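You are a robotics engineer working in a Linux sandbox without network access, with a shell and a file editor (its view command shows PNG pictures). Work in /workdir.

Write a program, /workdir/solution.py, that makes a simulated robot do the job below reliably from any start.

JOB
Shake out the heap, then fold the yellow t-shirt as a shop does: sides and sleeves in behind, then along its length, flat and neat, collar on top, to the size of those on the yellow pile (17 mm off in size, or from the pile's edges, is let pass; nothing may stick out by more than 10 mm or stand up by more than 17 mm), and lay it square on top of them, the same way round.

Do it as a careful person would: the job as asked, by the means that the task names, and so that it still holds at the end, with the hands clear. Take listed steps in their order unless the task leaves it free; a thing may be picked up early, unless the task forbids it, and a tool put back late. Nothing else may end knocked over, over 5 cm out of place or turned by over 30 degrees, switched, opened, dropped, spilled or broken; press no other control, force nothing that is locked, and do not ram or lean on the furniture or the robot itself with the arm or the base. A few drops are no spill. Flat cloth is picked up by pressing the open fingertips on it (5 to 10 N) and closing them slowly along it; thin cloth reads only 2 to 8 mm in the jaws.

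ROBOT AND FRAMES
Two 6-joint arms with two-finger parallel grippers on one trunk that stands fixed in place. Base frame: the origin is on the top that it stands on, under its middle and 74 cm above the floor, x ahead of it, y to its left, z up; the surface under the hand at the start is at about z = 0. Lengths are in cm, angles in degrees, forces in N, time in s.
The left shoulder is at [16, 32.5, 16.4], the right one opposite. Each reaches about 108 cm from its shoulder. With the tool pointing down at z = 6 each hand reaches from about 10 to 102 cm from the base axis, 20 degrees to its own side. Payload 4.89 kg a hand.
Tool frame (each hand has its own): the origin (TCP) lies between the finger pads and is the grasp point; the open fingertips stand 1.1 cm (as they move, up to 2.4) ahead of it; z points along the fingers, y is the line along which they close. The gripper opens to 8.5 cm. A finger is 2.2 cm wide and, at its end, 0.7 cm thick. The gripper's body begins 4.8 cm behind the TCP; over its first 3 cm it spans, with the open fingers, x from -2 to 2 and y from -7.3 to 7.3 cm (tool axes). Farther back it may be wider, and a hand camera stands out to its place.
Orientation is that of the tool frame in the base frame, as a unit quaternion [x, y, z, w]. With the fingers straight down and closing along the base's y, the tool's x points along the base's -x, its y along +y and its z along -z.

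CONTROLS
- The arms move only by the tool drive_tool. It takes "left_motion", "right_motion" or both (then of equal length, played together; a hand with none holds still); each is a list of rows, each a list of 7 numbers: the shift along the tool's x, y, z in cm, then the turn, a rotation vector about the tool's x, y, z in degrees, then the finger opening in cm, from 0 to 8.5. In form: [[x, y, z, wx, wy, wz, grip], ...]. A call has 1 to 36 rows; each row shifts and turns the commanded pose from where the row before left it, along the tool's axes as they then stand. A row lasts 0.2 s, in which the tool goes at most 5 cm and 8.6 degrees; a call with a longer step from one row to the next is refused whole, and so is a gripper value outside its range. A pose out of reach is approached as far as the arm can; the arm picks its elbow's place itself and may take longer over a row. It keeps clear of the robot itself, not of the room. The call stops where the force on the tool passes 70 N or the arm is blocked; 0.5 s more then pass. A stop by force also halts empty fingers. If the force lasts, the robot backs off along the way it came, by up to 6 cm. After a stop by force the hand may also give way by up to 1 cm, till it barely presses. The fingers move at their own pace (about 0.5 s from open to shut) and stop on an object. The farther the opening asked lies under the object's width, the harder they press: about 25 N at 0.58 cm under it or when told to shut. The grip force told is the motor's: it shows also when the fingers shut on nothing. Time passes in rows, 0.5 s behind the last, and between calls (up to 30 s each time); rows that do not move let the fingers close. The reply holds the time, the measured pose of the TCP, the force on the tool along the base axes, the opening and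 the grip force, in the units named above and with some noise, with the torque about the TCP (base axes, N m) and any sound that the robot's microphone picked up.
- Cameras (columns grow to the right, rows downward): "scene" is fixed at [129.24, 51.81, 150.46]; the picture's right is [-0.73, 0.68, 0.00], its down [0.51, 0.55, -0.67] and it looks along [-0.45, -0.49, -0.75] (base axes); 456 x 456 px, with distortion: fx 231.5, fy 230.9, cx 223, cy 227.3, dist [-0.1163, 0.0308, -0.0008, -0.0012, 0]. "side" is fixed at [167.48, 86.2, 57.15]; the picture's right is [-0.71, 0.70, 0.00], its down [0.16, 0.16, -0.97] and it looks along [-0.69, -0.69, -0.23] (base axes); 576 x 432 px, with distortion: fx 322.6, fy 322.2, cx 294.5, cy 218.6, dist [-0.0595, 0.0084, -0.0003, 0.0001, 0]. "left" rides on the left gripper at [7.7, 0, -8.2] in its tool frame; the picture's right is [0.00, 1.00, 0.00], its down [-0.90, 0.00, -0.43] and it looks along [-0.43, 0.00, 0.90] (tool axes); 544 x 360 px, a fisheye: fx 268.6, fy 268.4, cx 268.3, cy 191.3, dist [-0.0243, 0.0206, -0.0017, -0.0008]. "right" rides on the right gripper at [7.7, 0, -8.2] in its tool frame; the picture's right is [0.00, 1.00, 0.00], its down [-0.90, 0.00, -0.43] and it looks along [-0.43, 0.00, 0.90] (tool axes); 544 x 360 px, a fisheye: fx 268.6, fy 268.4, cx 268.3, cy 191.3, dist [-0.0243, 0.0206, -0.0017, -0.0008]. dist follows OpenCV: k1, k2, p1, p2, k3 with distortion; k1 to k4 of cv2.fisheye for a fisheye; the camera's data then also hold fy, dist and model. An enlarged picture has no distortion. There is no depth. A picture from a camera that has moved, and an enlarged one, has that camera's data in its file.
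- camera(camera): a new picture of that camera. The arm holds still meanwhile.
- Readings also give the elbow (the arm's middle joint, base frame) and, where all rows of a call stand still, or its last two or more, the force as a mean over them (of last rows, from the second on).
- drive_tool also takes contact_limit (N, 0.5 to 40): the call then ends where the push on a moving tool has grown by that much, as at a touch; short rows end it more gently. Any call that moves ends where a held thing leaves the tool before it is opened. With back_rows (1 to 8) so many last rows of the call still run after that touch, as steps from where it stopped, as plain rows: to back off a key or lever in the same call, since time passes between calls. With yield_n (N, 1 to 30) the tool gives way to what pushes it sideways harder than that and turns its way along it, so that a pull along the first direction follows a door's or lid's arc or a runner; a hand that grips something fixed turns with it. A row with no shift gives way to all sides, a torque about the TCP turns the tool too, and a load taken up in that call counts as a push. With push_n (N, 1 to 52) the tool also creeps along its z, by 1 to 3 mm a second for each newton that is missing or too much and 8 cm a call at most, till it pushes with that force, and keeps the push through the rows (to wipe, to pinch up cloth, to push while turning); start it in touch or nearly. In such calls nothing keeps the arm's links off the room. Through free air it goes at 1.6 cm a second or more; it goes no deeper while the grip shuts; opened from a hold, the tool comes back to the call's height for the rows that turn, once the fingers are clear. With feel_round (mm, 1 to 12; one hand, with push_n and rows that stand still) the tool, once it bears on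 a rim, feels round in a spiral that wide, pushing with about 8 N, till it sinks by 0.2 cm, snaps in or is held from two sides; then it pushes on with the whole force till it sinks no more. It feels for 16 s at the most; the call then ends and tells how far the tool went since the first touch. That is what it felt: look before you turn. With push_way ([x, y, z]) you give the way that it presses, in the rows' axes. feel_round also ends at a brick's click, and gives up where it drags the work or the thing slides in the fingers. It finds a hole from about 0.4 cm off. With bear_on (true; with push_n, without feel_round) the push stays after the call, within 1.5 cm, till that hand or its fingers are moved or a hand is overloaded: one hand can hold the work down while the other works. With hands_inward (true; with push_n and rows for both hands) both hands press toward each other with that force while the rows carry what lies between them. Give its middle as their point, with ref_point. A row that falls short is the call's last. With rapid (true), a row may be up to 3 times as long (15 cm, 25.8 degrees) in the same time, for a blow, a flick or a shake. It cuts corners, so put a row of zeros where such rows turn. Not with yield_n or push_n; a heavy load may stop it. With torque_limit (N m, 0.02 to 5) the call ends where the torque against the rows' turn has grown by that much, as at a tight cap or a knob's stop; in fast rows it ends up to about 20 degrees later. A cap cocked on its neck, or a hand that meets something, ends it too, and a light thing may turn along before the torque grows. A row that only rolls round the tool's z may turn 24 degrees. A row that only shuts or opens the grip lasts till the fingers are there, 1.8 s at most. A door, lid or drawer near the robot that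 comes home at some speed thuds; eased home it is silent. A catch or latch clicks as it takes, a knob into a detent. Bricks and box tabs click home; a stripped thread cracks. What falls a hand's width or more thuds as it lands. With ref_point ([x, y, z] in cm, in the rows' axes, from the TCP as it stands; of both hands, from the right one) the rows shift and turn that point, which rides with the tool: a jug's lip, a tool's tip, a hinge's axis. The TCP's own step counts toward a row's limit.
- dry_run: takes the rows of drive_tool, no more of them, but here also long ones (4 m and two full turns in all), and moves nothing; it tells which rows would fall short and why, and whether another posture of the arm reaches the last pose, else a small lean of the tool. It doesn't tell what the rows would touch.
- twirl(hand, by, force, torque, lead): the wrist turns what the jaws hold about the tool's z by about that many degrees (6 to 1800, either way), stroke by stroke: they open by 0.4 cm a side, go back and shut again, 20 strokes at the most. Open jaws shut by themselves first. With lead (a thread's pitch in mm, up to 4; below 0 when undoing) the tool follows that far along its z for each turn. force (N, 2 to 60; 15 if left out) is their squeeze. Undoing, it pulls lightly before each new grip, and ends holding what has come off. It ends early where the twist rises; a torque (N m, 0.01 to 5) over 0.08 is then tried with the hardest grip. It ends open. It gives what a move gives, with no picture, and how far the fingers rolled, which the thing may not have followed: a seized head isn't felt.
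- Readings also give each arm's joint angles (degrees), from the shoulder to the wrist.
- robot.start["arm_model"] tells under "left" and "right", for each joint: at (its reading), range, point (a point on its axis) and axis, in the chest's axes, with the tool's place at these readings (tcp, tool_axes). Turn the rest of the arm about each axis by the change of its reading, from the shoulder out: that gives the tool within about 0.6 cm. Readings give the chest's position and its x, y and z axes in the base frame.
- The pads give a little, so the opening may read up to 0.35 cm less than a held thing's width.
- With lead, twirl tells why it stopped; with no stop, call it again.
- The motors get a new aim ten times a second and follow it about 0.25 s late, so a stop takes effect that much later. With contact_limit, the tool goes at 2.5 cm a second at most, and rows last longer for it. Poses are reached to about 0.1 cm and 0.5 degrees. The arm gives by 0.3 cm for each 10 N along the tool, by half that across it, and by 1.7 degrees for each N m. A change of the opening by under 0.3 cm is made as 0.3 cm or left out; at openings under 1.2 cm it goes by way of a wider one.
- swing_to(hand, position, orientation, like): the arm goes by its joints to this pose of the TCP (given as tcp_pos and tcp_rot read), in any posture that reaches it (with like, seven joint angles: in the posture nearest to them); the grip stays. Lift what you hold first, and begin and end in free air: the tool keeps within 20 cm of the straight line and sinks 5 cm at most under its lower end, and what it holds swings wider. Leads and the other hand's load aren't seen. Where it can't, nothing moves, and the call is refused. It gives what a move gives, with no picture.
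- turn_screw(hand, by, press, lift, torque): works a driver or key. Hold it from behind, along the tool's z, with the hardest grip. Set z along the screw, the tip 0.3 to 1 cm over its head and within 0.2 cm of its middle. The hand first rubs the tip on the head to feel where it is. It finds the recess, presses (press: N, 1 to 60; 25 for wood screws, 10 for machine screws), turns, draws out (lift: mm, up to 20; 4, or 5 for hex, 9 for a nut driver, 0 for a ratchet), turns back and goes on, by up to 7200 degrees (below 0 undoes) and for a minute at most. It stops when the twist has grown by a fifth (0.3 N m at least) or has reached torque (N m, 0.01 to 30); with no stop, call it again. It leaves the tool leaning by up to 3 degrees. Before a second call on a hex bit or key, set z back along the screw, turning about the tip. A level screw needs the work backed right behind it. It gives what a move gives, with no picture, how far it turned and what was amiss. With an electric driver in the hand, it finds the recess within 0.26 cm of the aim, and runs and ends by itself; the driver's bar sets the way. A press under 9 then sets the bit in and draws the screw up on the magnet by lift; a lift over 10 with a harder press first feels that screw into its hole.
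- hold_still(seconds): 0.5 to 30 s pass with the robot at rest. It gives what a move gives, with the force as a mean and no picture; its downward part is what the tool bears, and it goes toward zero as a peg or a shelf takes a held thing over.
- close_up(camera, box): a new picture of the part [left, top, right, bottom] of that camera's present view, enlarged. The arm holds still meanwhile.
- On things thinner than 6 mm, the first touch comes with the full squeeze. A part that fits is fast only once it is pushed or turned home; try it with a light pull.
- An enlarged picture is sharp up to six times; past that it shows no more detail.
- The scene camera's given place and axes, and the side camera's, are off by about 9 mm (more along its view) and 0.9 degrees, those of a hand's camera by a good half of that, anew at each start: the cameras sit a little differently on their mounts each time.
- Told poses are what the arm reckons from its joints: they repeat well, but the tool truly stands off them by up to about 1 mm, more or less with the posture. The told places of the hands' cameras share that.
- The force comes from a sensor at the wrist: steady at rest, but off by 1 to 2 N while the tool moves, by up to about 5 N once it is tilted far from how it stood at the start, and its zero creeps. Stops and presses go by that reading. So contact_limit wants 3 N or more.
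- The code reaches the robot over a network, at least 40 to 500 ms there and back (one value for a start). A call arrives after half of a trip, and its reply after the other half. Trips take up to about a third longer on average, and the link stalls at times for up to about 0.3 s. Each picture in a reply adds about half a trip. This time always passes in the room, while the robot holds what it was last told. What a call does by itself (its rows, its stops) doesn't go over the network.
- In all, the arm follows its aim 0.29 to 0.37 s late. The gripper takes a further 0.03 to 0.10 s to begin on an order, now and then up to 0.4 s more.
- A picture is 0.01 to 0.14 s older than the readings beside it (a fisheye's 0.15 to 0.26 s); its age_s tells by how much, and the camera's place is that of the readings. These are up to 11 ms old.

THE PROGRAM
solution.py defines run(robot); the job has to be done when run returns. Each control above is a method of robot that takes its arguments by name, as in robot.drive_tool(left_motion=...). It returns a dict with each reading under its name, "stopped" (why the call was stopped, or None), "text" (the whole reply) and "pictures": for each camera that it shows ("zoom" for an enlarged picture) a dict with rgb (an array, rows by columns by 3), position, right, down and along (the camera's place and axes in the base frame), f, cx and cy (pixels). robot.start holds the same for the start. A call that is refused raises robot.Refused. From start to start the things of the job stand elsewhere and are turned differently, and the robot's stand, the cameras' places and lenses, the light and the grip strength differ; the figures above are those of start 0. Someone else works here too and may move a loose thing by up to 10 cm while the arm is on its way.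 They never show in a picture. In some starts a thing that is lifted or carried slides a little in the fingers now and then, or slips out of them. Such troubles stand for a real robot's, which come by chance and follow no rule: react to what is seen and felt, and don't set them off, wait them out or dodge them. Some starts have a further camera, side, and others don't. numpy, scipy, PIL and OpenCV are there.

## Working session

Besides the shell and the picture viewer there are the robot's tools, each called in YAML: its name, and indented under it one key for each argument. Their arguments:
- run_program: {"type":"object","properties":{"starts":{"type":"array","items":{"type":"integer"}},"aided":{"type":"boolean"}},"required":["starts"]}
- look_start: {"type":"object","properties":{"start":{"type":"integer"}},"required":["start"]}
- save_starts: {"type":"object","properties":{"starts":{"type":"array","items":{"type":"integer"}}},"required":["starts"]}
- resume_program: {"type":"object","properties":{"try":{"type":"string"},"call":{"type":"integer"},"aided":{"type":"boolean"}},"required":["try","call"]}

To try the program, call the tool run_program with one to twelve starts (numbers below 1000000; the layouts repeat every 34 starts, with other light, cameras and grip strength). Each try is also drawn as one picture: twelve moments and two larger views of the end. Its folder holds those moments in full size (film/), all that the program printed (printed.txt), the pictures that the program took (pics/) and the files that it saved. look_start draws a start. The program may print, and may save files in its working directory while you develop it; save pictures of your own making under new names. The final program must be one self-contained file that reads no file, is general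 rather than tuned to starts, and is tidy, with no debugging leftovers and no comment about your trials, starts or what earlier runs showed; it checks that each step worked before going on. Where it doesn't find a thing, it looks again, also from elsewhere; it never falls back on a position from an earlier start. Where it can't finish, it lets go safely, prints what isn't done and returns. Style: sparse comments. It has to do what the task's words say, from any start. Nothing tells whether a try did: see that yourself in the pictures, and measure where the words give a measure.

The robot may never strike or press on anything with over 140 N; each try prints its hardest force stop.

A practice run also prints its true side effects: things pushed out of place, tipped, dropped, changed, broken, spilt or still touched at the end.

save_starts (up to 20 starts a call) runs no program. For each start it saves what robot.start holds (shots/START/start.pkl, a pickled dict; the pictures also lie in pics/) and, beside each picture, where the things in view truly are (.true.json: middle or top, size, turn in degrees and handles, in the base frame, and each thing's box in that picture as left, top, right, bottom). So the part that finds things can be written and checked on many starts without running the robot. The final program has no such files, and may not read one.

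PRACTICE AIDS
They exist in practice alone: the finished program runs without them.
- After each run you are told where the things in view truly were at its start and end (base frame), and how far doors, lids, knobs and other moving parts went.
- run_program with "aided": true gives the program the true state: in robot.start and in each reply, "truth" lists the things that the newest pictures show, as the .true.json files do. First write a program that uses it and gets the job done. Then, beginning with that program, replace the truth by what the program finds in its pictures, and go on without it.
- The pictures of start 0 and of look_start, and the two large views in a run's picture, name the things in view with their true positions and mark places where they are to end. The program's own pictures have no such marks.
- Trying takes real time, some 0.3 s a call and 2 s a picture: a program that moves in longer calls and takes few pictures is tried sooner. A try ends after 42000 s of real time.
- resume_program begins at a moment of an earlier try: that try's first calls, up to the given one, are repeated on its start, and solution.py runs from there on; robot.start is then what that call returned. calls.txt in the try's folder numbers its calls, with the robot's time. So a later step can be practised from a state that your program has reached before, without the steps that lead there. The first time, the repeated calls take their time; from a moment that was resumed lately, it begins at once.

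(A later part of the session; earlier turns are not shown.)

```bash
cd /workdir; cat src/i_eyes.py src/dev.py
```

```text
# ---------------------------------------------------------------- looking

SURVEY = [pose((48, 26), 50, 0, 8.5, (8, 0)), pose((42, 26), 48, -75, 8.5, (3, -10)),
          pose((22, 18), 48, 0, 8.5, (45, 0)), pose((45, 25), 45, 70, 8.5, (3, 8))]
MIRROR = np.array([1, -1, 1, -1, 1, -1, 1])


class Eyes:
    """The two hand cameras."""

    def __init__(self, rig):
        self.rig, self.errors, self.table = rig, np.zeros((2, 6)), None
        self.lenses = [View(rig.robot.start["pictures"][hand]) for hand in HANDS]
        rot = rotations(rig.state[0])
        self.mount_place, self.mount_axes = (self.lenses[0].place - rig.state[0, :3]) @ rot, self.lenses[0].axes @ rot

    def shoot(self, i, around=None):
        if around is None:
            reply = self.rig.robot.camera(camera=HANDS[i])
        else:
            spots = self._pixels(i, self.rig.state[i], around)
            limit = self.lenses[i].clear.shape[::-1]
            box = np.clip([spots.min(0), spots.max(0)], 0, limit).round().astype(int)
            reply = self.rig.robot.close_up(camera=HANDS[i], box=box.ravel().tolist())
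        view = View(reply["pictures"][HANDS[i] if around is None else "zoom"], i)
        view.hide(*blockers(self.rig.arms, self.rig.state, i))
        view.remount(self.errors[i])
        keep(TAG[0], dict(pic=reply["pictures"][HANDS[i] if around is None else "zoom"], state=self.rig.state.copy(), truth=reply.get("truth"), cam=HANDS[i], errors=self.errors))  # dev
        tell(reply)  # dev
        return view

    def survey(self, rise=0.0):
        views = []
        for state in SURVEY:
            state = changed(state, (0, -rise, rise))
            self.rig.travel(state, state * MIRROR)
            self.rig.settle()
            views += [self.shoot(0), self.shoot(1)]
        self.errors = calibrate(views)
        return views

    def _camera(self, states):
        rots = rotations(states)
        return states[..., :3] + rots @ self.mount_place, self.mount_axes @ rots.swapaxes(-1, -2)

    def _pixels(self, i, states, points):
        places, axes = self._camera(states)
        return self.lenses[i].project((points - places[..., None, :]) @ axes.swapaxes(-1, -2))

    def _vantage(self, points, distance, earlier, apart):
        """The hand, and the states of both, for a good view of the points from above and not as the earlier ones."""
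        rig, count, middle, best = self.rig, 400, points.mean(0), (np.inf,)
        for i in (0, 1):
            states = np.zeros((count, 2, 7))
            yaws = rig.random.uniform(-np.pi, np.pi, count)
            states[:, i, 3], states[..., 6] = np.degrees(yaws), 8.5
            states[:, i, 4:6] = 14 * np.c_[np.cos(yaws), np.sin(yaws)] + rig.random.normal(0, 14, (count, 2))
            places, axes = self._camera(states[:, i])
            sights = unit(axes[:, 2] - 0.21 * axes[:, 1])
            farther = rig.random.uniform(0.85, 1.15, (count, 1))
            states[:, i, :3] = middle - distance * farther * sights - places
            costs = (1 + sights[:, 2]) * 30 + 10 * (farther[:, 0] - 1) ** 2
            costs += np.linalg.norm(states[:, i, :3] - rig.state[i, :3], axis=1) / 50
            costs += np.abs([rig.unwound(i, state)[3] - rig.state[i, 3] for state in states[:, i]]) / 90
            for view in earlier:
                costs += np.maximum(0, apart - np.degrees(np.arccos(sights @ unit(middle - view.place)))) ** 2 / 10
            spots = self._pixels(i, states[:, i], points)
            outside = ((spots < 5) | (spots > np.array(self.lenses[i].clear.shape[::-1]) - 5)).any(-1)
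            eyes = self._camera(states[:, i])[0][:, None] + 0 * points
            lines = np.stack([eyes + unit(points - eyes), points + 0 * eyes], -2)
            for k, parked in enumerate(self._parking(1 - i)):
                states[:, 1 - i] = parked
                links, radii = blockers(rig.arms, states, i)
                hidden = outside | (segment_gaps(lines, links) < radii).any(-1)
                total = costs + 40 * hidden.mean(1) + 3 * strain(rig.room(states)) + 0.7 * (k > 0)
                total += np.maximum(0, -15 - MAP.sample(self.table, states[..., :2])).sum(1)
                best = min(best, (total.min(), i, states[total.argmin()].copy()), key=lambda entry: entry[0])
        return best[1:]

    def _parking(self, i):
        state, arm = self.rig.state[i], self.rig.arms[i]
        ways = [way * np.sign(arm.base[1]) for way in (-50, 0, 50, 110)]
        return [changed(state, z=max(state[2], 20), grip=8.5)] + [pose(arm.base[:2] + 36 * heading(way), 30, way, 8.5) for way in ways]

    def look(self, centre, z, radius, distance, apart=18.0, enlarged=True):
        """Two views of that disc, from directions that many degrees apart."""
        points = np.array([at(centre + radius * share * heading(way), z) for share in (0.5, 1) for way in range(0, 360, 30)])
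        points = points[enlarged | (MAP.sample(self.table, points[:, :2]) > -2)]
        views = []
        for _ in range(6):
            i, states = self._vantage(points, distance, views, apart)
            try:
                self.rig.travel(*states)
            except Trouble as trouble:
                print("Looking from elsewhere:", trouble)
                continue
            self.rig.settle()
            views.append(self.shoot(i, points if enlarged else None))
            if len(views) == 2:
                return views
        raise Trouble("the cameras cannot be brought over the work")


class Shape:
    """The outline of one yellow thing on a level plane, and the middle of its print's red part (None if unseen)."""

    def __init__(self, views, centre, z, table, shunned, border=-0.5):
        self.grid = grid = Grid(centre, 45, 0.2)
        xy = grid.points()[..., :2]
        allowed = (MAP.sample(table, xy) > 0) & (MAP.sample(shunned, xy) < 0.5)
        seen, yellow, patches, red = zip(*(self._layers(*view.flat(grid, z), allowed) for view in views))
        pieces = grid.pieces(grid.close(votes(yellow, seen) > 0.99, -0.35), 100)
        if not pieces:
            raise Trouble("nothing yellow is seen there")
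        self.mask = ndimage.binary_fill_holes(pieces[0])
        self.depth, self.rim, self.inner = grid.depth(self.mask), grid.outline(self.mask), xy[self.mask][::7]
        self.area, self.centre = self.mask.sum() * grid.cell ** 2, self.inner.mean(0)
        within = grid.grow(grid.fill(hull(self.rim)), -border)
        reds = grid.pieces((votes(red, seen) > 0.4) & within, 8)
        self.red = xy[reds[0]].mean(0) if reds else None
        self.printed = xy[reds[0] | (votes(patches, seen) > 0.4) & within & grid.grow(reds[0], 8)].mean(0) if reds else None
        self.reds = [(xy[r].mean(0).round(1).tolist(), round(r.sum() * 0.04, 1)) for r in reds]  # dev
        self.cut = (grid.sample(grid.depth(np.any(seen, axis=0)), self.rim) < 0.7).mean()

    def _layers(self, rgb, seen, allowed):
        grid = self.grid
        yellow, red = colours(rgb, seen & allowed)
        yellow = grid.close(yellow & seen & allowed, 0.3)
        shade = grey(rgb)
        busy = (grid.blur((shade - grid.blur(shade, 0.5)) ** 2, 0.6) > 0.075 ** 2) & seen & allowed
        patches, red = (grid.close(grid.close(busy & layer, 0.4), -thin) for layer, thin in ((~yellow, 0.9), (red, 0.5)))
        return seen, ndimage.binary_fill_holes(yellow), patches, red

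    def red_side(self, frame):
        """How far the print's red part lies toward v, from the print's middle and the shirt's; 0 without a print."""
        return 0.0 if self.red is None else frame.uv(2 * self.red - self.printed)[1]

    def inside(self, point, depth):
        """The nearest spot that lies that deep in the cloth."""
        deep = self.grid.points()[self.depth >= depth][:, :2]
        return deep[np.linalg.norm(deep - point, axis=1).argmin()]

    def hem(self, halves=(HALF_WIDTH, HALF_WIDTH), reach=13.0, angles=range(0, 360, 10)):
        """The frame in which the hem and the ends of the two sides fit the outline best, and their mean miss."""
        marks = np.array([(LENGTH, v) for v in np.linspace(1.5 - halves[1], halves[0] - 1.5, 12)]
                         + [(LENGTH - u, v) for u in np.linspace(2, reach, 8) for v in (halves[0], -halves[1])])

        def misses(guess):
            return self.grid.sample(self.depth, Frame(guess[:2], guess[2]).xy(marks - [LENGTH, 0]))

        def miss(guess):
            printed = self.red is not None and (self.red - guess[:2]) @ heading(guess[2]) > -10
            return np.minimum(np.abs(misses(guess)), 2.5).mean() + printed

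        guesses = []
        for angle in angles:
            u, v = Frame((0, 0), angle).uv(self.inner).T
            band = v[u > u.max() - 10]
            guesses.append([*Frame((0, 0), angle).xy((u.max() - 1, (band.min() + band.max() - halves[0] + halves[1]) / 2)), angle])
        fits = [least_squares(misses, guess, loss="cauchy", f_scale=0.5, x_scale=[1, 1, 4], diff_step=1e-3).x for guess in sorted(guesses, key=miss)[:6]]
        best = min(fits, key=miss)
        return Frame(best[:2] - LENGTH * heading(best[2]), best[2]), miss(best)

    def edge(self, frame, side, low, high):
        """How far out the outline runs on that side, at each cm between the two u."""
        u, v = frame.uv(self.rim).T
        return np.array([np.max(side * v[np.abs(u - spot) < 0.5], initial=0.0) for spot in np.arange(low, high + 0.1)])

    def lies_flat(self, frame):
        """Whether the shirt lies face down at its full length, with both shoulders and sleeves out."""
        u, v = frame.uv(self.rim).T
        tucked = -self.grid.sample(self.depth, frame.xy(np.concatenate([SHOULDER, SHOULDER * [1, -1]]))).min()
        log("   tucked", round(tucked, 1), "top", u.min().round(1), "reach", v.max().round(1), v.min().round(1))  # dev
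        return self.red is None and u.min() < 2.2 and tucked < 2.5 and min(v.max(), -v.min()) > 18

    def hem_lays_worth(self, frame):
        """How often in a row it is worth laying the shirt out by this hem."""
        u, v = frame.uv(self.rim).T
        log("   armpits", [u[side * v > HALF_WIDTH + 1.5].max(initial=0).round(1) for side in (1, -1)])  # dev
        return 0 if u[np.abs(v) > HALF_WIDTH + 1.5].max(initial=0) > 30 else 4 if u.min() < 2.2 else 2

    def squared(self, frame, sides, half):
        """The frame that runs along the folded edges."""
        offsets = np.mean([side * (self.edge(frame, side, 6, 41) - half) for side in sides], axis=0)
        slope, offset = np.polyfit(np.arange(6, 42), offsets, 1)
        return Frame(frame.xy((0, offset)), frame.angle + math.degrees(slope))

    def jut(self, box):
        return box.outside(self.rim).max()

    def hem_corner(self, frame, side, across, depth):
        """The spot that far across the hem and that deep in it."""
        end = self.edge(Frame(frame.origin, frame.angle - 90), 1, -side * across, -side * across)[0]
        return self.inside(frame.xy((min(end, LENGTH + 1) - depth, side * across)), depth - 0.1)

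    def side_grips(self, frame, side):
        """The tip of the sleeve and the corner of the hem on that side, as (u, v)."""
        u, v = frame.uv(self.rim).T
        k = np.argmax(np.where(u < 22, side * v - 0.45 * u, -np.inf))
        tip = np.array([u[k], v[k]])
        sleeve = tip + 1.5 * unit([14, side * 15] - tip)
        hem = (LENGTH - 1.6, side * (np.median(self.edge(frame, side, LENGTH - 4, LENGTH - 2)) - 1.1))
        return frame.uv([self.inside(frame.xy(sleeve), 1.1), self.inside(frame.xy(hem), 0.9)])

    def sleeve_area(self, frame, side):
        u, v = frame.uv(self.inner).T
        return self.area * np.mean((u < 24) & (side * v > HALF_WIDTH + 0.8))

    def box(self, angle, exact=False):
        """The rectangle of a folded shirt whose u runs along that angle, about or exactly."""
        frame = Frame(self.centre, angle)
        for _ in range(2):
            reach = int(np.ptp(frame.uv(self.rim)[:, 0]) / 2 - 4)
            left, right = (self.edge(frame, side, -reach, reach) for side in (1, -1))
            middle = (left - right) / 2
            slope, offset = (0.0, np.median(middle[reach:])) if exact else np.polyfit(np.arange(-reach, reach + 1), middle, 1)
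            frame = Frame(frame.xy((0, offset)), frame.angle + math.degrees(math.atan(slope)))
        ahead, behind = (np.percentile(self.edge(Frame(frame.origin, frame.angle - 90), side, -7, 7), 80) for side in (1, -1))
        return Box(frame.xy(((ahead - behind) / 2, 0)), frame.angle, ahead + behind, np.median(left + right))

    def corners(self):
        """The tips of the outline, each with its sharpness."""
        ring = hull(self.rim)
        near = [(np.linalg.norm(self.inner - point, axis=1) < 3.5).sum() * 7 * self.grid.cell ** 2 for point in ring]
        chosen = []
        for k in np.argsort(near):
            if all(dist(ring[k], point) > 5 for point, _ in chosen):
                chosen.append((ring[k], 1 - near[k] / (0.5 * math.pi * 3.5 ** 2)))
        return chosen


def relief(views, grid, heights):
    """The height of each cell, where the weave looks the same in all views."""
    def weave(view, z):
        image = cv2.cvtColor(view.flat(grid, z)[0], cv2.COLOR_RGB2GRAY)
        image = grid.blur(image, 0.08) - grid.blur(image, 0.5)
        return image / np.sqrt(grid.blur(image ** 2, 0.6) + 2.0)

    costs = np.array([grid.blur(np.var([weave(view, z) for view in views], axis=0), 0.7) for z in heights])
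    best = np.clip(costs.argmin(0), 1, len(heights) - 2)
    below, there, above = (np.take_along_axis(costs, best[None] + k, 0)[0] for k in (-1, 0, 1))
    return heights[best] + (heights[1] - heights[0]) * np.clip((below - above) / (2 * (below - 2 * there + above) + 1e-9), -1, 1)


def pile_shape(views, centre, z, table, shunned=False):
    return Shape(views, centre, z, table, shunned | (np.linalg.norm(MAP.points()[..., :2] - centre, axis=-1) > 19), 2.0)


def as_pile(views, centre, table, shunned=False):
    """The folded shirts that the views show there, with the side of their print's red part; None for anything else."""
    heights = relief(views, Grid(centre, 6, 0.1), np.arange(0.5, 14, 0.25))
    top = float(np.median(heights))
    shape = pile_shape(views, centre, top - 0.8, table, shunned)
    middle, sides, angle = cv2.minAreaRect(shape.rim.astype(np.float32))
    log("as_pile", top, np.median(np.abs(heights - top)), shape.area / np.prod(sides), sides, shape.reds, shape.cut)  # dev
    if np.median(np.abs(heights - top)) > 0.4 or shape.area < 0.82 * np.prod(sides) or shape.red is None:
        return None
    angle += 90 * (sides[1] > sides[0])
    box = shape.box(angle + 180 * ((shape.red - middle) @ heading(angle) < 0))
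    pile = Box(box.centre, box.angle, box.length + 0.7, box.width + 0.7, top + 0.6)
    pile.red_side, pile.red = shape.red_side(pile), pile.uv(shape.red)
    log("pile", pile.centre.round(2), np.round([pile.angle, pile.length, pile.width, pile.top, pile.red_side], 2))  # dev
    return pile


class Top:
    """What lies on top of the pile."""

    def __init__(self, views, pile, table):
        grid = Grid(pile.centre, 14, 0.1)
        self.pile, self.shape = pile, pile_shape(views, pile.centre, pile.top + 0.6, table)
        spots = grid.points()[::5, ::5, :2]
        inner = pile.outside(spots) < -2.5
        heights = ndimage.median_filter(relief(views, grid, np.arange(2, 16, 0.25))[::5, ::5], 7)[inner] - pile.top
        self.raised = spots[inner][heights > 0.3]
        self.covered, self.peak = (heights > 0.3).mean(), np.percentile(heights, 99)

    def neat(self):
        """Whether a shirt covers the pile flatly, within its edges and with the print where theirs is."""
        shift = np.inf if self.shape.red is None else np.abs(self.pile.uv(self.shape.red) - self.pile.red + [1.3, 0]).max()
        log("top covered %.2f peak %.2f jut %.2f" % (self.covered, self.peak, self.shape.jut(self.pile)), "print", None if self.shape.red is None else (self.pile.uv(self.shape.red) - self.pile.red).round(2), self.shape.reds)  # dev
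        return self.covered > 0.85 and self.peak < 4.5 and self.shape.jut(self.pile) < 1.9 and shift < 2.2

    def grips(self):
        """Spots well within what lies there."""
        goals = self.raised.mean(0) + np.array([(0, 0), (4, 0), (-4, 0), (0, 4), (0, -4)])
        return self.raised[cKDTree(self.raised).query(goals)[1]]


import pickle, time
T0 = time.time()
COUNT = [0]
def keep(name, obj):
    COUNT[0] += 1
    with open("k%03d_%s.pkl" % (COUNT[0], name), "wb") as f: pickle.dump(obj, f)
def log(*a):
    with open("log.txt", "a") as f: print(*a, file=f)
def say(rig, tag):
    L = rig.reply
    log(tag, "t=%.1f real=%.0f" % (L["clock"], time.time() - T0), *[f"{h[0]}:{L[h+'_tcp_pos']} F{L[h+'_wrist_force']} w{L[h+'_width']}" for h in HANDS], L["stopped"] or "")
def tee(rep):
    for t in rep.get("truth", []):
        if t["name"] == "yellow t-shirt": return t
TAG = ["x"]
def tell(rep):
    t = tee(rep)
    if t: log("   ", COUNT[0], TAG[0], t["own_corners"], t["neck"], t["lies_open"], t["top_z"], "real=%.0f" % (time.time() - T0))
class Budget(Exception): pass
def budget():
    if time.time() - T0 > LIMIT[0]: raise Budget()
LIMIT = [3000]
CAMS = {}
KEYS = {(41, 59, 28, 39, 5, 34): 0, (40, 49, 28, 39, 5, 32): 1, (56, 3, 30, 51, -50, 27): 2, (52, 58, 37, 39, 2, 32): 3, (41, 60, 29, 39, 4, 30): 4, (40, 45, 36, 39, 2, 36): 5, (41, 52, 34, 47, 1, 29): 6, (44, 55, 31, 46, 9, 31): 7, (40, 46, 36, 39, 5, 35): 8, (54, 14, 33, 59, -49, 34): 9, (42, 55, 35, 39, 4, 34): 10, (56, 7, 29, 47, -46, 31): 11, (41, 54, 29, 47, 2, 30): 12, (39, 54, 32, 56, 2, 31): 13, (60, 2, 30, 54, -47, 35): 14, (54, 57, 26, 47, 8, 36): 15, (47, 1, 27, 45, -34, 37): 16, (46, 11, 37, 58, -37, 35): 17, (45, 61, 30, 38, 7, 37): 18, (55, 10, 28, 48, -36, 35): 19, (44, 56, 30, 39, 5, 33): 20, (55, 11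, 27, 56, -36, 34): 21, (44, 60, 27, 39, 3, 36): 22, (37, 55, 27, 39, 2, 35): 23, (45, 52, 28, 39, 3, 36): 24, (55, 10, 32, 60, -51, 34): 25, (42, 58, 34, 47, 3, 32): 26, (46, 62, 29, 47, 1, 27): 27, (42, 60, 31, 46, 9, 30): 28, (56, 6, 37, 55, -33, 35): 29, (44, 51, 28, 39, 5, 37): 30, (47, 63, 29, 39, 3, 35): 31, (52, 56, 35, 39, 0, 36): 32, (39, 52, 32, 47, 9, 32): 33}
def which(robot):
    k = np.array(robot.start['left_tcp_pos'] + robot.start['right_tcp_pos'])
    return min(KEYS.items(), key=lambda e: dist(e[0], k))[1]

VARIANTS = {}
def setup(robot):
    log("start", which(robot))
def snap(rig, point, half, tag):
    if "side" not in rig.robot.start["pictures"] or not hasattr(rig.robot, "dry_run"): return
    v = View(rig.robot.start["pictures"]["side"]); c = v.pixels(point); r = half * v.focal[0] / dist(v.place, point)
    try:
        rep = rig.robot.close_up(camera="side", box=np.clip([c - r, c + r], 0, v.clear.shape[::-1]).round().astype(int).ravel().tolist())
    except rig.robot.Refused as e: return log("snap refused", e)
    keep("side-" + tag, dict(pic=rep["pictures"]["zoom"], truth=rep.get("truth"))); TAG0 = TAG[0]; TAG[0] = tag; tell(rep); TAG[0] = TAG0
```

```bash
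cd /workdir; cat src/g_paths.py src/f_scene.py
```

```text
# ---------------------------------------------------------------- the shirt and the ways it is handled

LENGTH, HALF_WIDTH = 44.0, 15.7
HALF_OUTLINE = [(0, 5.4), (5, 14), (10, 24), (18.3, 19.8), (18, HALF_WIDTH), (LENGTH, HALF_WIDTH)]
OUTLINE = np.array(HALF_OUTLINE + [(u, -v) for u, v in HALF_OUTLINE[::-1]])
SHOULDER = np.array([(5, 14), (6.5, 16.5), (10, 17.5), (16, 17)])
SLEEVE_GRIP, HEM_GRIP = SIDE_GRIPS = np.array([(10.5, 22.5), (42.5, 14.5)])
SLEEVE_SPAN, HEM_SPAN, DRAWS = 43.0, 28.5, (0, 6, 11)
HANG, LAY_BACK, LAY_CURVE = 45.0, 47.0, [(41, 38), (29, 28), (7, 4.5), (0, 1.0)]


def hand_line(angle):
    """The bearing from the right hand to the left, counted so that turning between two of them never crosses the arms."""
    return 90 + wrap(angle - 90)


def pinch_path(points, z, angle, opening, tilt=(0.0, 0.0)):
    path = Path(tilt)
    path.add("above", [at(point, z + 6) for point in points], angle, opening)
    path.add("pinch", [at(point, z) for point in points], angle, weight=1.5)
    return path


def leave(path, way, opening, wipe):
    tips, angle = path.marks[-1][:, :3], path.marks[-1][1, 3]
    roll = path.marks[-1][:, 4:6].mean(0)
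    path.add("open", tips + 0.1 * UP, angle, opening, roll)
    path.add("wipe", tips + wipe, angle, opening, roll)
    path.add("rise", tips + wipe + at(way, 5), angle, opening, roll)


class Lay:
    """Where hanging cloth is laid out: the hands end at `end`, going along `angle`, the left one on that side."""

    def __init__(self, end, angle, side, cost, hand=None):
        self.end, self.way, self.cost, self.hand = end, heading(angle), cost, hand
        self.side = side  # dev
        self.line = hand_line(angle + 90 * side)
        self.top = end - LAY_BACK * self.way

    def finish(self, path, gap):
        path.hold("stretch", self.top, HANG, self.line, gap)
        path.hold("shake", self.top, HANG - 10, self.line, gap)
        path.hold("shake", self.top, HANG, self.line, gap)
        for back, z in LAY_CURVE:
            path.hold("lay", self.end - back * self.way, z, self.line, gap)
        path.weights[-1] = 1.0
        leave(path, self.way, 1.4, at(3.5 * self.way, -0.2))
        return path

    def path_from(self, points, z, opening, gap):
        line = hand_line(bearing(points[0] - points[1])) if gap else self.line
        path = pinch_path(points, z, line, opening)
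        path.add("lift", [at(point, 6 + 3 * z) for point in points], line)
        path.carry("lift", self.top, HANG, self.line, np.clip(gap - 2, 0, max(dist(*points) - 2, 20)))
        return self.finish(path, gap)


def flap_path(points, feet, line, opening, level, slack, draw=0.0):
    """Takes the cloth at the points over the crease on which the feet lie, after drawing all of it that far out."""
    inward, radius = unit(feet[0] - points[0]), np.linalg.norm(feet - points, axis=1) - opening / 2
    path, feet = pinch_path(points, 0.0, line, opening), feet - draw * inward
    for share in (0.3, 1.0) if draw else ():
        path.add("fold", [at(point - share * draw * inward, 1.2) for point in points], line)
    for turn in (30, 60, 90, 120, 150, 180):
        across, up = heading(turn)
        heights = 0.5 + 0.9 * radius * up + (level - 0.5) * turn / 180
        path.add("fold", np.c_[feet - np.outer(radius * across, inward), heights], line, roll=inward * turn / 5)
    path.weights[-1] = 1.0
    leave(path, inward, slack, at((3 * slack - 1) * inward, 0.0))
    return path


def side_fold_path(frame, grips, crease, level, order):
    """Takes the sleeve and the hem corner (u, v) over the crease; with order 1 the left hand has the hem."""
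    grips, line = grips[::-order], hand_line(frame.angle + 90 - 90 * order)
    feet = np.c_[grips[:, 0], [crease, crease]]
    return flap_path(frame.xy(grips), frame.xy(feet), line, 2.5, np.array([level, 1.5])[::-order], 1.4)


def drag_path(points, line, shift):
    """Draws the cloth along the table by these points."""
    path = pinch_path(points, 0.0, line, 2.5)
    for share, z in ((0.3, 1.5), (1.0, 1.0)):
        path.add("drag", [at(point + share * shift, z) for point in points], line)
    path.weights[-1] = 1.0
    leave(path, unit(shift), 1.4, at(3.5 * unit(shift), -0.2))
    return path


def grips_of(box, u, side):
    """Two spots across a folded shirt, the left hand's on that side, and the line between the hands."""
    across = side * (box.width / 2 - 1.7)
    return box.xy([(u, across), (u, -across)]), hand_line(box.angle + 90 * side)


def hem_fold_path(strip, crease, side, draw):
    points, line = grips_of(strip, strip.length - 1.1, side)
    return flap_path(points, grips_of(strip, crease, side)[0], line, 2.8, 2.2, 1.6, draw)


def fold_pinch_path(packet, points, line):
    return pinch_path(points, 0.4, line, 5.0, 8 * packet.axes[0])


def leave_fold(path, way):
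    tips, line = path.marks[-1][:, :3], path.marks[-1][1, 3]
    path.weights[-1] = 1.0
    for stage, rise in (("open", 0.9), ("rise", 6.2)):
        path.add(stage, tips + at(2.8 * way, rise), line, 6.4, 20 * way)
    return path


def pile_keys(path, pile, side, packet, run_up):
    """Draws the hanging shirt's lower end over the pile's collar end, lays it down and opens the far fingers."""
    line, gap, hang = hand_line(pile.angle - 90 * side), packet.width - 3.7, pile.length - 4.2
    end, way = (pile.length + packet.length) / 2 - 3.4, pile.axes[0]
    keys = [(-run_up / 2.4, hang - 3, 0), (4.5, hang - 7, 10), (11, 7.5, 15), (end - 3, 4, 20), (end, 1.8, 20)]
    (path.carry if path.marks else path.hold)("lift", pile.xy((-run_up, 0)), pile.top + hang + 2, line, gap)
    for along, height, roll in keys:
        path.hold("lay", pile.xy((along, 0)), pile.top + height, line, gap, roll=roll * way)
    return leave_fold(path, way)


def place_path(packet, pile, side, run_up):
    """Lifts the folded shirt by its fold and takes it to the pile."""
    points, line = grips_of(packet, packet.length - 2.0, side)
    path, hang = fold_pinch_path(packet, points, line), pile.length - 4.0
    for along, height in ((0.06, 0.14), (0.27, 0.47), (0.46, 0.8), (0.58, 1.1)):
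        path.hold("lift", packet.xy((packet.length - 4 - along * hang, 0)), 1 + height * hang, line, packet.width - 3.7)
    return pile_keys(path, pile, side, packet, run_up)


def towed(packet, far, turn):
    """Where the folded shirt trails when the middle of its fold is drawn that far, along a way turned that much."""
    angle = packet.angle + turn * (1 - math.exp(-far / 17))
    fold = packet.xy((packet.length, 0)) + far * heading(packet.angle + turn)
    return Box(fold - packet.length / 2 * heading(angle), angle, packet.length, packet.width)


def tow_path(packet, far, turn):
    path = fold_pinch_path(packet, packet.xy([(packet.length - 2.0, 0)] * 2), packet.angle + 90)
    for share in (0.1, 0.3, 0.6, 1.0):
        box = towed(packet, share * far, turn)
        path.hold("drag", box.xy((box.length - 3.4, 0)), 1.8, box.angle + 90, 0, roll=20 * box.axes[0])
    return leave_fold(path, box.axes[0])


# ---------------------------------------------------------------- the table and what lies on it

MAP = Grid((15, 0), 100, 0.5)


def find_table(views):
    """The corners of the rectangle whose edges all views agree on."""
    total, count = np.zeros((2, MAP.size, MAP.size), np.float32), np.zeros((MAP.size, MAP.size), np.float32)
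    for view in views:
        rgb, seen = view.flat(MAP)
        slopes = np.array(np.gradient(MAP.blur(grey(rgb), 0.5))[::-1])
        total += seen * slopes / (np.hypot(*slopes) + 0.015)
        count += seen
    edge, known = total / np.maximum(count, 2), count > 0
    ticks, best = np.arange(-120, 120, 0.5), (-np.inf, None)

    def evidence(angle):
        axes = np.array([heading(angle), heading(angle + 90)])
        turned = np.stack(np.meshgrid(ticks, ticks, indexing="ij"), -1) @ axes
        cells = MAP.cells(turned).astype(np.float32)
        x, y, seen = (cv2.remap(layer, cells, None, cv2.INTER_LINEAR) for layer in (*edge, known.astype(np.float32)))
        return axes, [np.abs(x * axes[0, 0] + y * axes[0, 1]), np.abs(x * axes[1, 0] + y * axes[1, 1]).T], [seen, seen.T]

    angles = np.arange(0, 90, 0.5)
    sharpness = [sum(np.sort((layer ** 2).sum(1))[-6:].sum() for layer in evidence(a)[1]) for a in angles]
    axes, layers, seen = evidence(angles[np.argmax(sharpness)])
    lines = []
    for layer in layers:
        profile = (layer ** 2).sum(1)
        peaks = np.flatnonzero(profile == ndimage.maximum_filter1d(profile, 7))
        peaks = peaks[np.argsort(-profile[peaks])]
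        lines += [peaks[ticks[peaks] < -2][:6], peaks[ticks[peaks] > 2][:6]]
    sums = [np.cumsum(ndimage.maximum_filter1d(layer, 3, axis=0) - 0.3 * s, axis=1) for layer, s in zip(layers, seen)]
    for a, b, c, d in itertools.product(*lines):
        score = (sums[0][[a, b], d] - sums[0][[a, b], c]).sum() + (sums[1][[c, d], b] - sums[1][[c, d], a]).sum()
        score -= 0.3 * (b - a + d - c)
        if score > best[0] and min(b - a, d - c) > 100:
            best = (score, ticks[[[a, c], [b, c], [b, d], [a, d]]] @ axes)
    log("table", best[0], best[1].round().tolist())  # dev
    if best[0] < 0:
        raise Trouble("the table's edges were not found")
    return best[1]


def colours(rgb, table):
    """What is yellow and what is red in a picture, told against the bare table in that picture."""
    if table.sum() < 100:
        return np.zeros((2, *table.shape), bool)
    red, green, blue = np.moveaxis(np.log(cv2.GaussianBlur(rgb, (0, 0), 0.8).astype(np.float32) + 8), -1, 0)
    yellow, red = green - blue - 0.8 * (red - green), red - green - 0.3 * (green - blue)
    bare = table & (yellow < np.percentile(yellow[table], 15) + 0.12)
    yellow, red = yellow - np.median(yellow[bare]), red - np.median(red[bare])
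    strong = yellow[table & (yellow > 0.16)]
    return yellow > max(0.12, 0.45 * np.median(strong) if len(strong) > 100 else 0.16), red > 0.11


def votes(masks, seen):
    """For each cell, the share of the views seeing it that put it in the mask."""
    return np.sum(np.array(masks) & seen, axis=0) / np.maximum(np.sum(seen, axis=0), 1)


def hull(points):
    return cv2.convexHull(np.asarray(points, np.float32))[:, 0].astype(float)


def find_things(views, table):
    """The footprints of the yellow things and of all others."""
    yellow, busy, seen = [], [], []
    for view in views:
        rgb, clear = view.flat(MAP, 2.0)
        clear &= MAP.grow(table, -2)
        yellow.append(ndimage.binary_fill_holes(MAP.close(colours(rgb, clear)[0], 1.5)))
        sharp = np.hypot(*np.gradient(grey(rgb))) > 0.06
        busy.append(MAP.blur(sharp & clear, 2.0) > 0.12 * MAP.blur(clear, 2.0))
        seen.append(clear)
    yellow = [MAP.fill(hull(MAP.outline(piece))) for piece in MAP.pieces(MAP.close(votes(yellow, seen) > 0.6, -1), 60)]
    busy = votes(busy, seen) > 0.8
    for piece in yellow:
        busy &= ~MAP.grow(piece, 6)
    others = MAP.pieces(MAP.close(MAP.close(busy, 2), -3), 50)
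    return yellow, [MAP.fill(hull(MAP.outline(piece))) for piece in others]


class Frame:
    """Shirt coordinates laid on the table: u runs from the collar to the hem, v across."""

    def __init__(self, origin, angle):
        self.origin, self.angle = np.asarray(origin, float), angle
        self.axes = np.array([heading(angle), heading(angle + 90)])

    def xy(self, uv):
        return self.origin + np.asarray(uv, float) @ self.axes

    def uv(self, xy):
        return (np.asarray(xy, float) - self.origin) @ self.axes.T


class Box(Frame):
    """A folded shirt's rectangle, with the origin in the middle of its collar end."""

    def __init__(self, centre, angle, length, width, top=0.0):
        super().__init__(centre - length / 2 * heading(angle), angle)
        self.centre, self.length, self.width, self.top = centre, length, width, top

    def narrowed(self, by):
        return Box(self.centre, self.angle, self.length, self.width - by, self.top)

    def outside(self, xy):
        """How far these spots lie beyond its edges."""
        return (np.abs((xy - self.centre) @ self.axes.T) - [self.length / 2, self.width / 2]).max(-1)

    def corners(self, margin=0.0):
        signs = np.array([(1, 1), (-1, 1), (-1, -1), (1, -1)])
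        return self.centre + signs * [self.length / 2 + margin, self.width / 2 + margin] @ self.axes


class Scene:
    """The table and what has to be left alone on it."""

    def __init__(self, rig, table, others, pile):
        self.table, self.others = table, others
        self.feet = [(arm.base[:2], 8.5) for arm in rig.arms] + [(np.zeros(2), 6.0)]
        self.set_pile(pile)

    def set_pile(self, pile):
        self.pile = pile
        things = [(mask, 10.0) for mask in self.others] + [(MAP.fill(pile.corners(1.5)), pile.top)]
        free = self.table.copy()
        self.height = np.zeros(free.shape, np.float32)
        for mask, top in things:
            free &= ~mask
            self.height = np.maximum(self.height, np.clip(top + 1.5 * (MAP.depth(mask) + 1.5), 0, top))
        for centre, radius in self.feet:
            free &= np.linalg.norm(MAP.points()[..., :2] - centre, axis=-1) > radius
        self.free, self.apart = MAP.depth(free), MAP.depth(free | ~self.table)

    def headroom(self, links):
        ends = links[..., 4:10, :, :]
        return (ends[..., 2] - LINK_RADII[4:10, None] - MAP.sample(self.height, ends[..., :2])).min((-1, -2))
```

```bash
cd /workdir; cat src/b_kin.py src/c_rig.py
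```

```text
# ---------------------------------------------------------------- arm geometry

UPPER, FORE, OFFSET, WRIST, FLANGE = 42.5, 39.2, 13.4, 10.0, 24.2
MAST = np.array([[[0, 0, 0], [0, 0, 6]], [[-7, 0, 10], [4, 0, 10]], [[0, 0, 8], [-15, 0, 78]],
                 [[-13, 0, 78], [-13, 0, 90]]], float)
MAST_RADII, MAST_X = np.array([5.5, 4.5, 2.5, 6.0]), -8.0
MAST_SLACK = np.array([0.5, 0.5, 1.0, 1.5, 2.0, 2.5, 2.5, 2.5, 2.5])
LINK_RADII = np.array([7.5, 7.5, 5.5, 6.0, 4.5, 4.2, 4.2, 4.2, 2.2, 2.5, 1.5])


def segment_gaps(a, b):
    """Distances between the segments a (..., m, 2, dim) and b (..., n, 2, dim), as (..., m, n)."""
    a, b = (np.moveaxis(x, (-2, -1), (0, 1)).astype(np.float32, order="C") for x in (a[..., :, None, :, :], b[..., None, :, :, :]))
    u, v, w = a[1] - a[0], b[1] - b[0], [p - q for p, q in zip(a[0], b[0])]
    uu, vv, uv, uw, vw = (sum(p * q for p, q in zip(x, y)) for x, y in ((u, u), (v, v), (u, v), (u, w), (v, w)))
    s = np.clip((uv * vw - vv * uw) / np.maximum(uu * vv - uv * uv, 1e-3), 0, 1)
    t = np.clip((uv * s + vw) / (vv + 1e-6), 0, 1)
    s = np.clip((uv * t - uw) / (uu + 1e-6), 0, 1)
    return np.sqrt(sum((z + s * x - t * y) ** 2 for x, y, z in zip(u, v, w)))


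class Arm:
    """Closed-form posture (elbow up) of one arm, with its links as capsules."""

    def __init__(self, start, hand):
        model = start["arm_model"][hand]
        self.base = np.array(model["point"][0]) + start["chest position"]
        self.side = model["axis"][0][2]
        self.limits = np.delete(np.array(model["range"]), 2, axis=0)

    def solve(self, pos, rot):
        """For arrays of poses: the joint angles, the links, and the room (cm) left by the arm's own limits."""
        x, y, z = rot[..., 0], rot[..., 1], rot[..., 2]
        wrist = pos - FLANGE * z
        d = wrist - self.base
        radius = np.hypot(d[..., 0], d[..., 1])
        az = np.arctan2(d[..., 1], d[..., 0]) - self.side * np.arcsin(np.minimum(OFFSET / (radius + 1e-9), 1))
        out = np.stack([np.cos(az), np.sin(az), 0 * az], -1)
        across = self.side * np.cross(UP, out)
        axis5 = self.side * unit(np.cross(z, across))
        elbow_end = d - WRIST * axis5
        r, h = (elbow_end * out).sum(-1), elbow_end[..., 2]
        span = np.hypot(r, h)
        bend = np.arccos(np.clip((span ** 2 - UPPER ** 2 - FORE ** 2) / (2 * UPPER * FORE), -1, 1))
        lift = np.arctan2(r, h) - np.arctan2(FORE * np.sin(bend), UPPER + FORE * np.cos(bend))
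        joints = np.degrees(np.stack([
            self.side * ((az + np.pi) % (2 * np.pi) - np.pi), lift, bend,
            lift + bend + np.arctan2(axis5[..., 2], (axis5 * out).sum(-1)),
            np.arccos(np.clip((z * across).sum(-1), -1, 1)),
            self.side * np.arctan2((axis5 * y).sum(-1), -(axis5 * x).sum(-1))], -1))
        base = self.base + 0 * pos
        elbow = base + UPPER * (np.sin(lift)[..., None] * out + np.cos(lift)[..., None] * UP)
        knuckle = wrist - WRIST * axis5
        lens = pos + 7.7 * x - 9.0 * z
        links = np.stack([np.stack(ends, -2) for ends in (
            (base - 16 * UP, base + UP), (base, base + 15 * across), (base + 13.8 * across, elbow + 13.8 * across),
            (elbow + 15 * across, elbow + across), (elbow + 0.7 * across, knuckle - 12.7 * across),
            (knuckle - 14 * across, knuckle), (knuckle - 1.5 * axis5, wrist), (wrist - 1.5 * z, pos - 10 * z),
            (lens - 2 * y, lens + 2 * y), (pos - 6 * z - 4.5 * y, pos - 6 * z + 4.5 * y), (pos - 4 * z, pos + z))], -3)
        joint_room = np.minimum(joints - self.limits[:, 0], self.limits[:, 1] - joints)
        joint_room[..., 4] = np.minimum(joints[..., 4], 180 - joints[..., 4]) - 15
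        own = segment_gaps(links[..., :3, :, :], links[..., 5:, :, :]) - LINK_RADII[:3, None] - LINK_RADII[5:]
        hand = segment_gaps(links[..., 4:5, :, :], links[..., 8:, :, :]) - LINK_RADII[4] - LINK_RADII[8:]
        mast = segment_gaps(MAST, links[..., 2:, :, :]) - MAST_RADII[:, None] - LINK_RADII[2:] + MAST_SLACK
        room = np.minimum.reduce([joint_room.min(-1) / 2, UPPER + FORE - span, radius - OFFSET - 3,
                                  own.min((-1, -2)), hand.min((-1, -2)), mast.min((-1, -2))])
        return joints, links, room


def arms_gap(links_a, links_b):
    return (segment_gaps(links_a, links_b) - LINK_RADII[:, None] - LINK_RADII).min((-1, -2))


def arms_gaps(links_a, links_b, far=6.5):
    """The gap for each of one arm's postures with each of the other's; wide gaps are not worked out."""
    means = [links.mean(0) for links in (links_a, links_b)]
    spread = [np.linalg.norm(links - mean, axis=-1).max((0, 2)) + LINK_RADII for links, mean in zip((links_a, links_b), means)]
    m, n = np.nonzero(segment_gaps(*means) - spread[0][:, None] - spread[1] < far)
    gaps = segment_gaps(links_a.swapaxes(0, 1)[m], links_b.swapaxes(0, 1)[n])
    return (gaps - (LINK_RADII[m] + LINK_RADII[n])[:, None, None]).min(0, initial=far)


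# ---------------------------------------------------------------- motion

FLOOR = 17.0
SCALES = np.array([1, 1, 1, 0.2, 0.4, 0.4, 0])


class Trouble(Exception):
    """A step did not work."""


def pose(xy, z, yaw, grip, lean=(0.0, 0.0)):
    """A hand's state: place, yaw, lean along x and y, finger opening."""
    return np.array([xy[0], xy[1], z, yaw, lean[0], lean[1], grip], float)


def changed(state, shift=(0.0, 0.0), z=None, grip=None):
    state = state.copy()
    state[:len(shift)] += shift
    if z is not None:
        state[2] = z
    if grip is not None:
        state[6] = grip
    return state


def rotations(states):
    flat = states.reshape(-1, 7)
    lean = Rotation.from_rotvec(np.stack([-flat[:, 5], flat[:, 4], 0 * flat[:, 0]], -1), degrees=True)
    turn = Rotation.from_euler("z", flat[:, 3], degrees=True)
    return ((lean * turn).as_matrix() * [-1.0, 1.0, -1.0]).reshape(states.shape[:-1] + (3, 3))


def densify(keys, step=4.6, turn=8.0):
    """Key states (n, 2, 7) of both hands, the first where they stand, to one state a row."""
    steps = np.broadcast_to(step, len(keys) - 1)
    rows = []
    for a, b, length in zip(keys, keys[1:], steps):
        d = b - a
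        spin, tilt = np.abs(d[:, 3]), np.hypot(d[:, 4], d[:, 5])
        lean = np.radians(np.maximum(np.hypot(a[:, 4], a[:, 5]), np.hypot(b[:, 4], b[:, 5])))
        count = max(np.linalg.norm(d[:, :3], axis=1).max() / length, np.sqrt(spin ** 2 + tilt ** 2 + spin * tilt * lean).max() / turn, 1)
        count = math.ceil(count - 1e-6)
        rows += [a + d * (k + 1) / count for k in range(count)]
    return np.array(rows)


def shortened(keys, free):
    """The keys after the first, without those that can be skipped."""
    way, k = [], 0
    while k < len(keys) - 1:
        k = next(n for n in range(len(keys) - 1, k, -1) if n == k + 1 or free(keys[k], keys[n]))
        way.append(keys[k])
    return np.array(way)


class Rig:
    """Both arms, driven by states in the base frame."""

    def __init__(self, robot):
        self.robot = robot
        self.arms = [Arm(robot.start, hand) for hand in HANDS]
        self.random = np.random.default_rng(0)
        self.state = np.zeros((2, 7))
        self.state[:, 6] = [8.5 if robot.start[hand + "_width"] > 1.5 else 0.0 for hand in HANDS]
        self.read(robot.start)

    def read(self, reply):
        self.reply = reply
        for i, hand in enumerate(HANDS):
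            rot = Rotation.from_quat(reply[hand + "_tcp_rot"]).as_matrix()
            lean = unit(-rot[:2, 2]) * math.degrees(math.acos(min(1.0, -rot[2, 2])))
            yaw = bearing(-(tool(0, lean) @ tool(0).T).T[:2] @ rot[:, 0])
            joints = reply[hand + "_joint angles"]
            near = self.arms[i].side * (joints[0] - joints[6])
            give = 0.03 * max(0.0, reply[hand + "_wrist_force"][2] - 2.0)
            place = np.array(reply[hand + "_tcp_pos"]) - give * UP
            self.state[i, :6] = [*place, near + wrap(yaw - near), *lean]
        return reply

    def width(self, i):
        return self.reply[HANDS[i] + "_width"]

    def force(self, i):
        return np.array(self.reply[HANDS[i] + "_wrist_force"])

    def unwound(self, i, state):
        """The same state, with the yaw that lies within the wrist's range."""
        joints = self.arms[i].solve(state[:3], rotations(state))[0]
        near = self.arms[i].side * (joints[0] - joints[5])
        return np.array([*state[:3], near + wrap(state[3] - near), *state[4:]])

    def rooms(self, states):
        """For pairs of states (..., 2, 7): the clearance of the left arm, of the right arm, and between the two."""
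        solved = [arm.solve(states[..., i, :3], rotations(states[..., i, :])) for i, arm in enumerate(self.arms)]
        return np.stack([solved[0][2], solved[1][2], arms_gap(solved[0][1], solved[1][1])], -1)

    def room(self, states):
        return self.rooms(states).min(-1)

    def play(self, rows, **options):
        """Sends the states (n, 2, 7) as rows; returns why the robot stopped, or None."""
        states = np.concatenate([self.state[None], rows])
        rots = rotations(states)
        motion = {}
        for i, hand in enumerate(HANDS):
            if np.ptp(states[:, i], axis=0).max() > 1e-6:
                before = rots[:-1, i].transpose(0, 2, 1)
                shifts = np.einsum("nij,nj->ni", before, np.diff(states[:, i, :3], axis=0))
                turns = Rotation.from_matrix(before @ rots[1:, i]).as_rotvec(degrees=True)
                motion[hand + "_motion"] = np.hstack([shifts, turns, np.clip(states[1:, i, 6:], 0, 8.5)])
        for first in range(0, len(rows) if motion else 0, 36):
            self.read(self.robot.drive_tool(**{k: m[first:first + 36].tolist() for k, m in motion.items()}, **options))
            self.state[:, 6] = rows[first:first + 36][-1, :, 6]
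            if self.reply["stopped"]:
                return self.reply["stopped"]
        return None

    def follow(self, keys, step=4.6, turn=8.0, **options):
        return self.play(densify(np.concatenate([self.state[None], keys]), step, turn), **options)

    def settle(self, seconds=0.5):
        self.read(self.robot.hold_still(seconds=seconds))

    def route(self, goal, margin):
        """Key states that take the hands to the goal, clear of the robot and above what lies on the table."""
        ends = np.array([self.state, goal])
        spare = self.rooms(ends) - 0.25

        def free(*keys):
            rows = densify(np.array(keys), 3.0, 6.0)
            away = rows[:, None] - ends
            lowest = np.minimum(FLOOR, (ends[..., 2] + 2 * np.linalg.norm(away[..., :2], axis=-1)).min(1))
            far = np.linalg.norm(away * SCALES, axis=-1)
            need = np.minimum(margin, (spare + 0.04 * np.concatenate([far, far.max(-1, keepdims=True)], -1)).min(1))
            return (rows[..., 2] > lowest - 0.1).all() and (self.rooms(rows) >= need).all()

        def joined(a, b):
            ways = ([a, b], [a, np.array([b[0], a[1]]), b], [a, np.array([a[0], b[1]]), b])
            return next((way for way in ways if free(*way)), None)

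        raised, moving = ends.copy(), np.linalg.norm((goal - self.state) * SCALES, axis=-1) > 0.5
        raised[:, moving, 2] = np.maximum(raised[:, moving, 2], FLOOR)
        trees = [[[end, top] if free(end, top) else [end]] for end, top in zip(ends, raised)]
        side, branch = 0, trees[0][0]
        for attempt in range(4000):
            if branch:
                other = min(trees[1 - side], key=lambda way: np.linalg.norm((way[-1] - branch[-1]) * SCALES) * self.random.uniform(1, 2))
                middle = joined(branch[-1], other[-1])
                if middle:
                    return shortened((branch + middle + other[::-1])[::1 - 2 * side], free)
            side = attempt % 2
            branch = trees[side][self.random.integers(len(trees[side]))]
            branch = branch + [self.wander(branch[-1])]
            branch = branch if free(*branch[-2:]) else None
            trees[side] += [branch] if branch else []
        keep("noway", (self.state, goal, margin))  # dev
        raise Trouble("no free way for the arms")

    def wander(self, states):
        """The states with one hand moved at random, mostly up, toward its own shoulder and toward upright."""
        states, i, size = states.copy(), self.random.integers(2), self.random.choice([4, 10, 20])
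        home = self.arms[i].base[:2] - states[i, :2]
        drift = unit(home) * np.clip(np.linalg.norm(home) / 30 - 1, -1, 1)
        states[i, :6] += size * self.random.normal([*drift, 0.4, 0, 0, 0], [1, 1, 0.6, 2, 1, 1])
        states[i, 2] = min(states[i, 2], 55)
        states[i, 4:6] *= 1 - size / 25
        states[i] = self.unwound(i, states[i])
        return states

    def travel(self, left=None, right=None):
        goal = np.array([self.state[i] if s is None else self.unwound(i, s) for i, s in enumerate((left, right))])
        for margin in (3.8, 5.0, 6.0):
            keys = self.route(goal, margin)
            keys[:, :, 6] = goal[:, 6]
            if not self.follow(keys) and np.abs(self.state - goal)[:, :3].max() < 2.0:
                return
            log("SHORT", margin, keys.round(1).tolist(), self.state.round(1).tolist(), self.reply["text"])  # dev
        raise Trouble("an arm did not get through")
```

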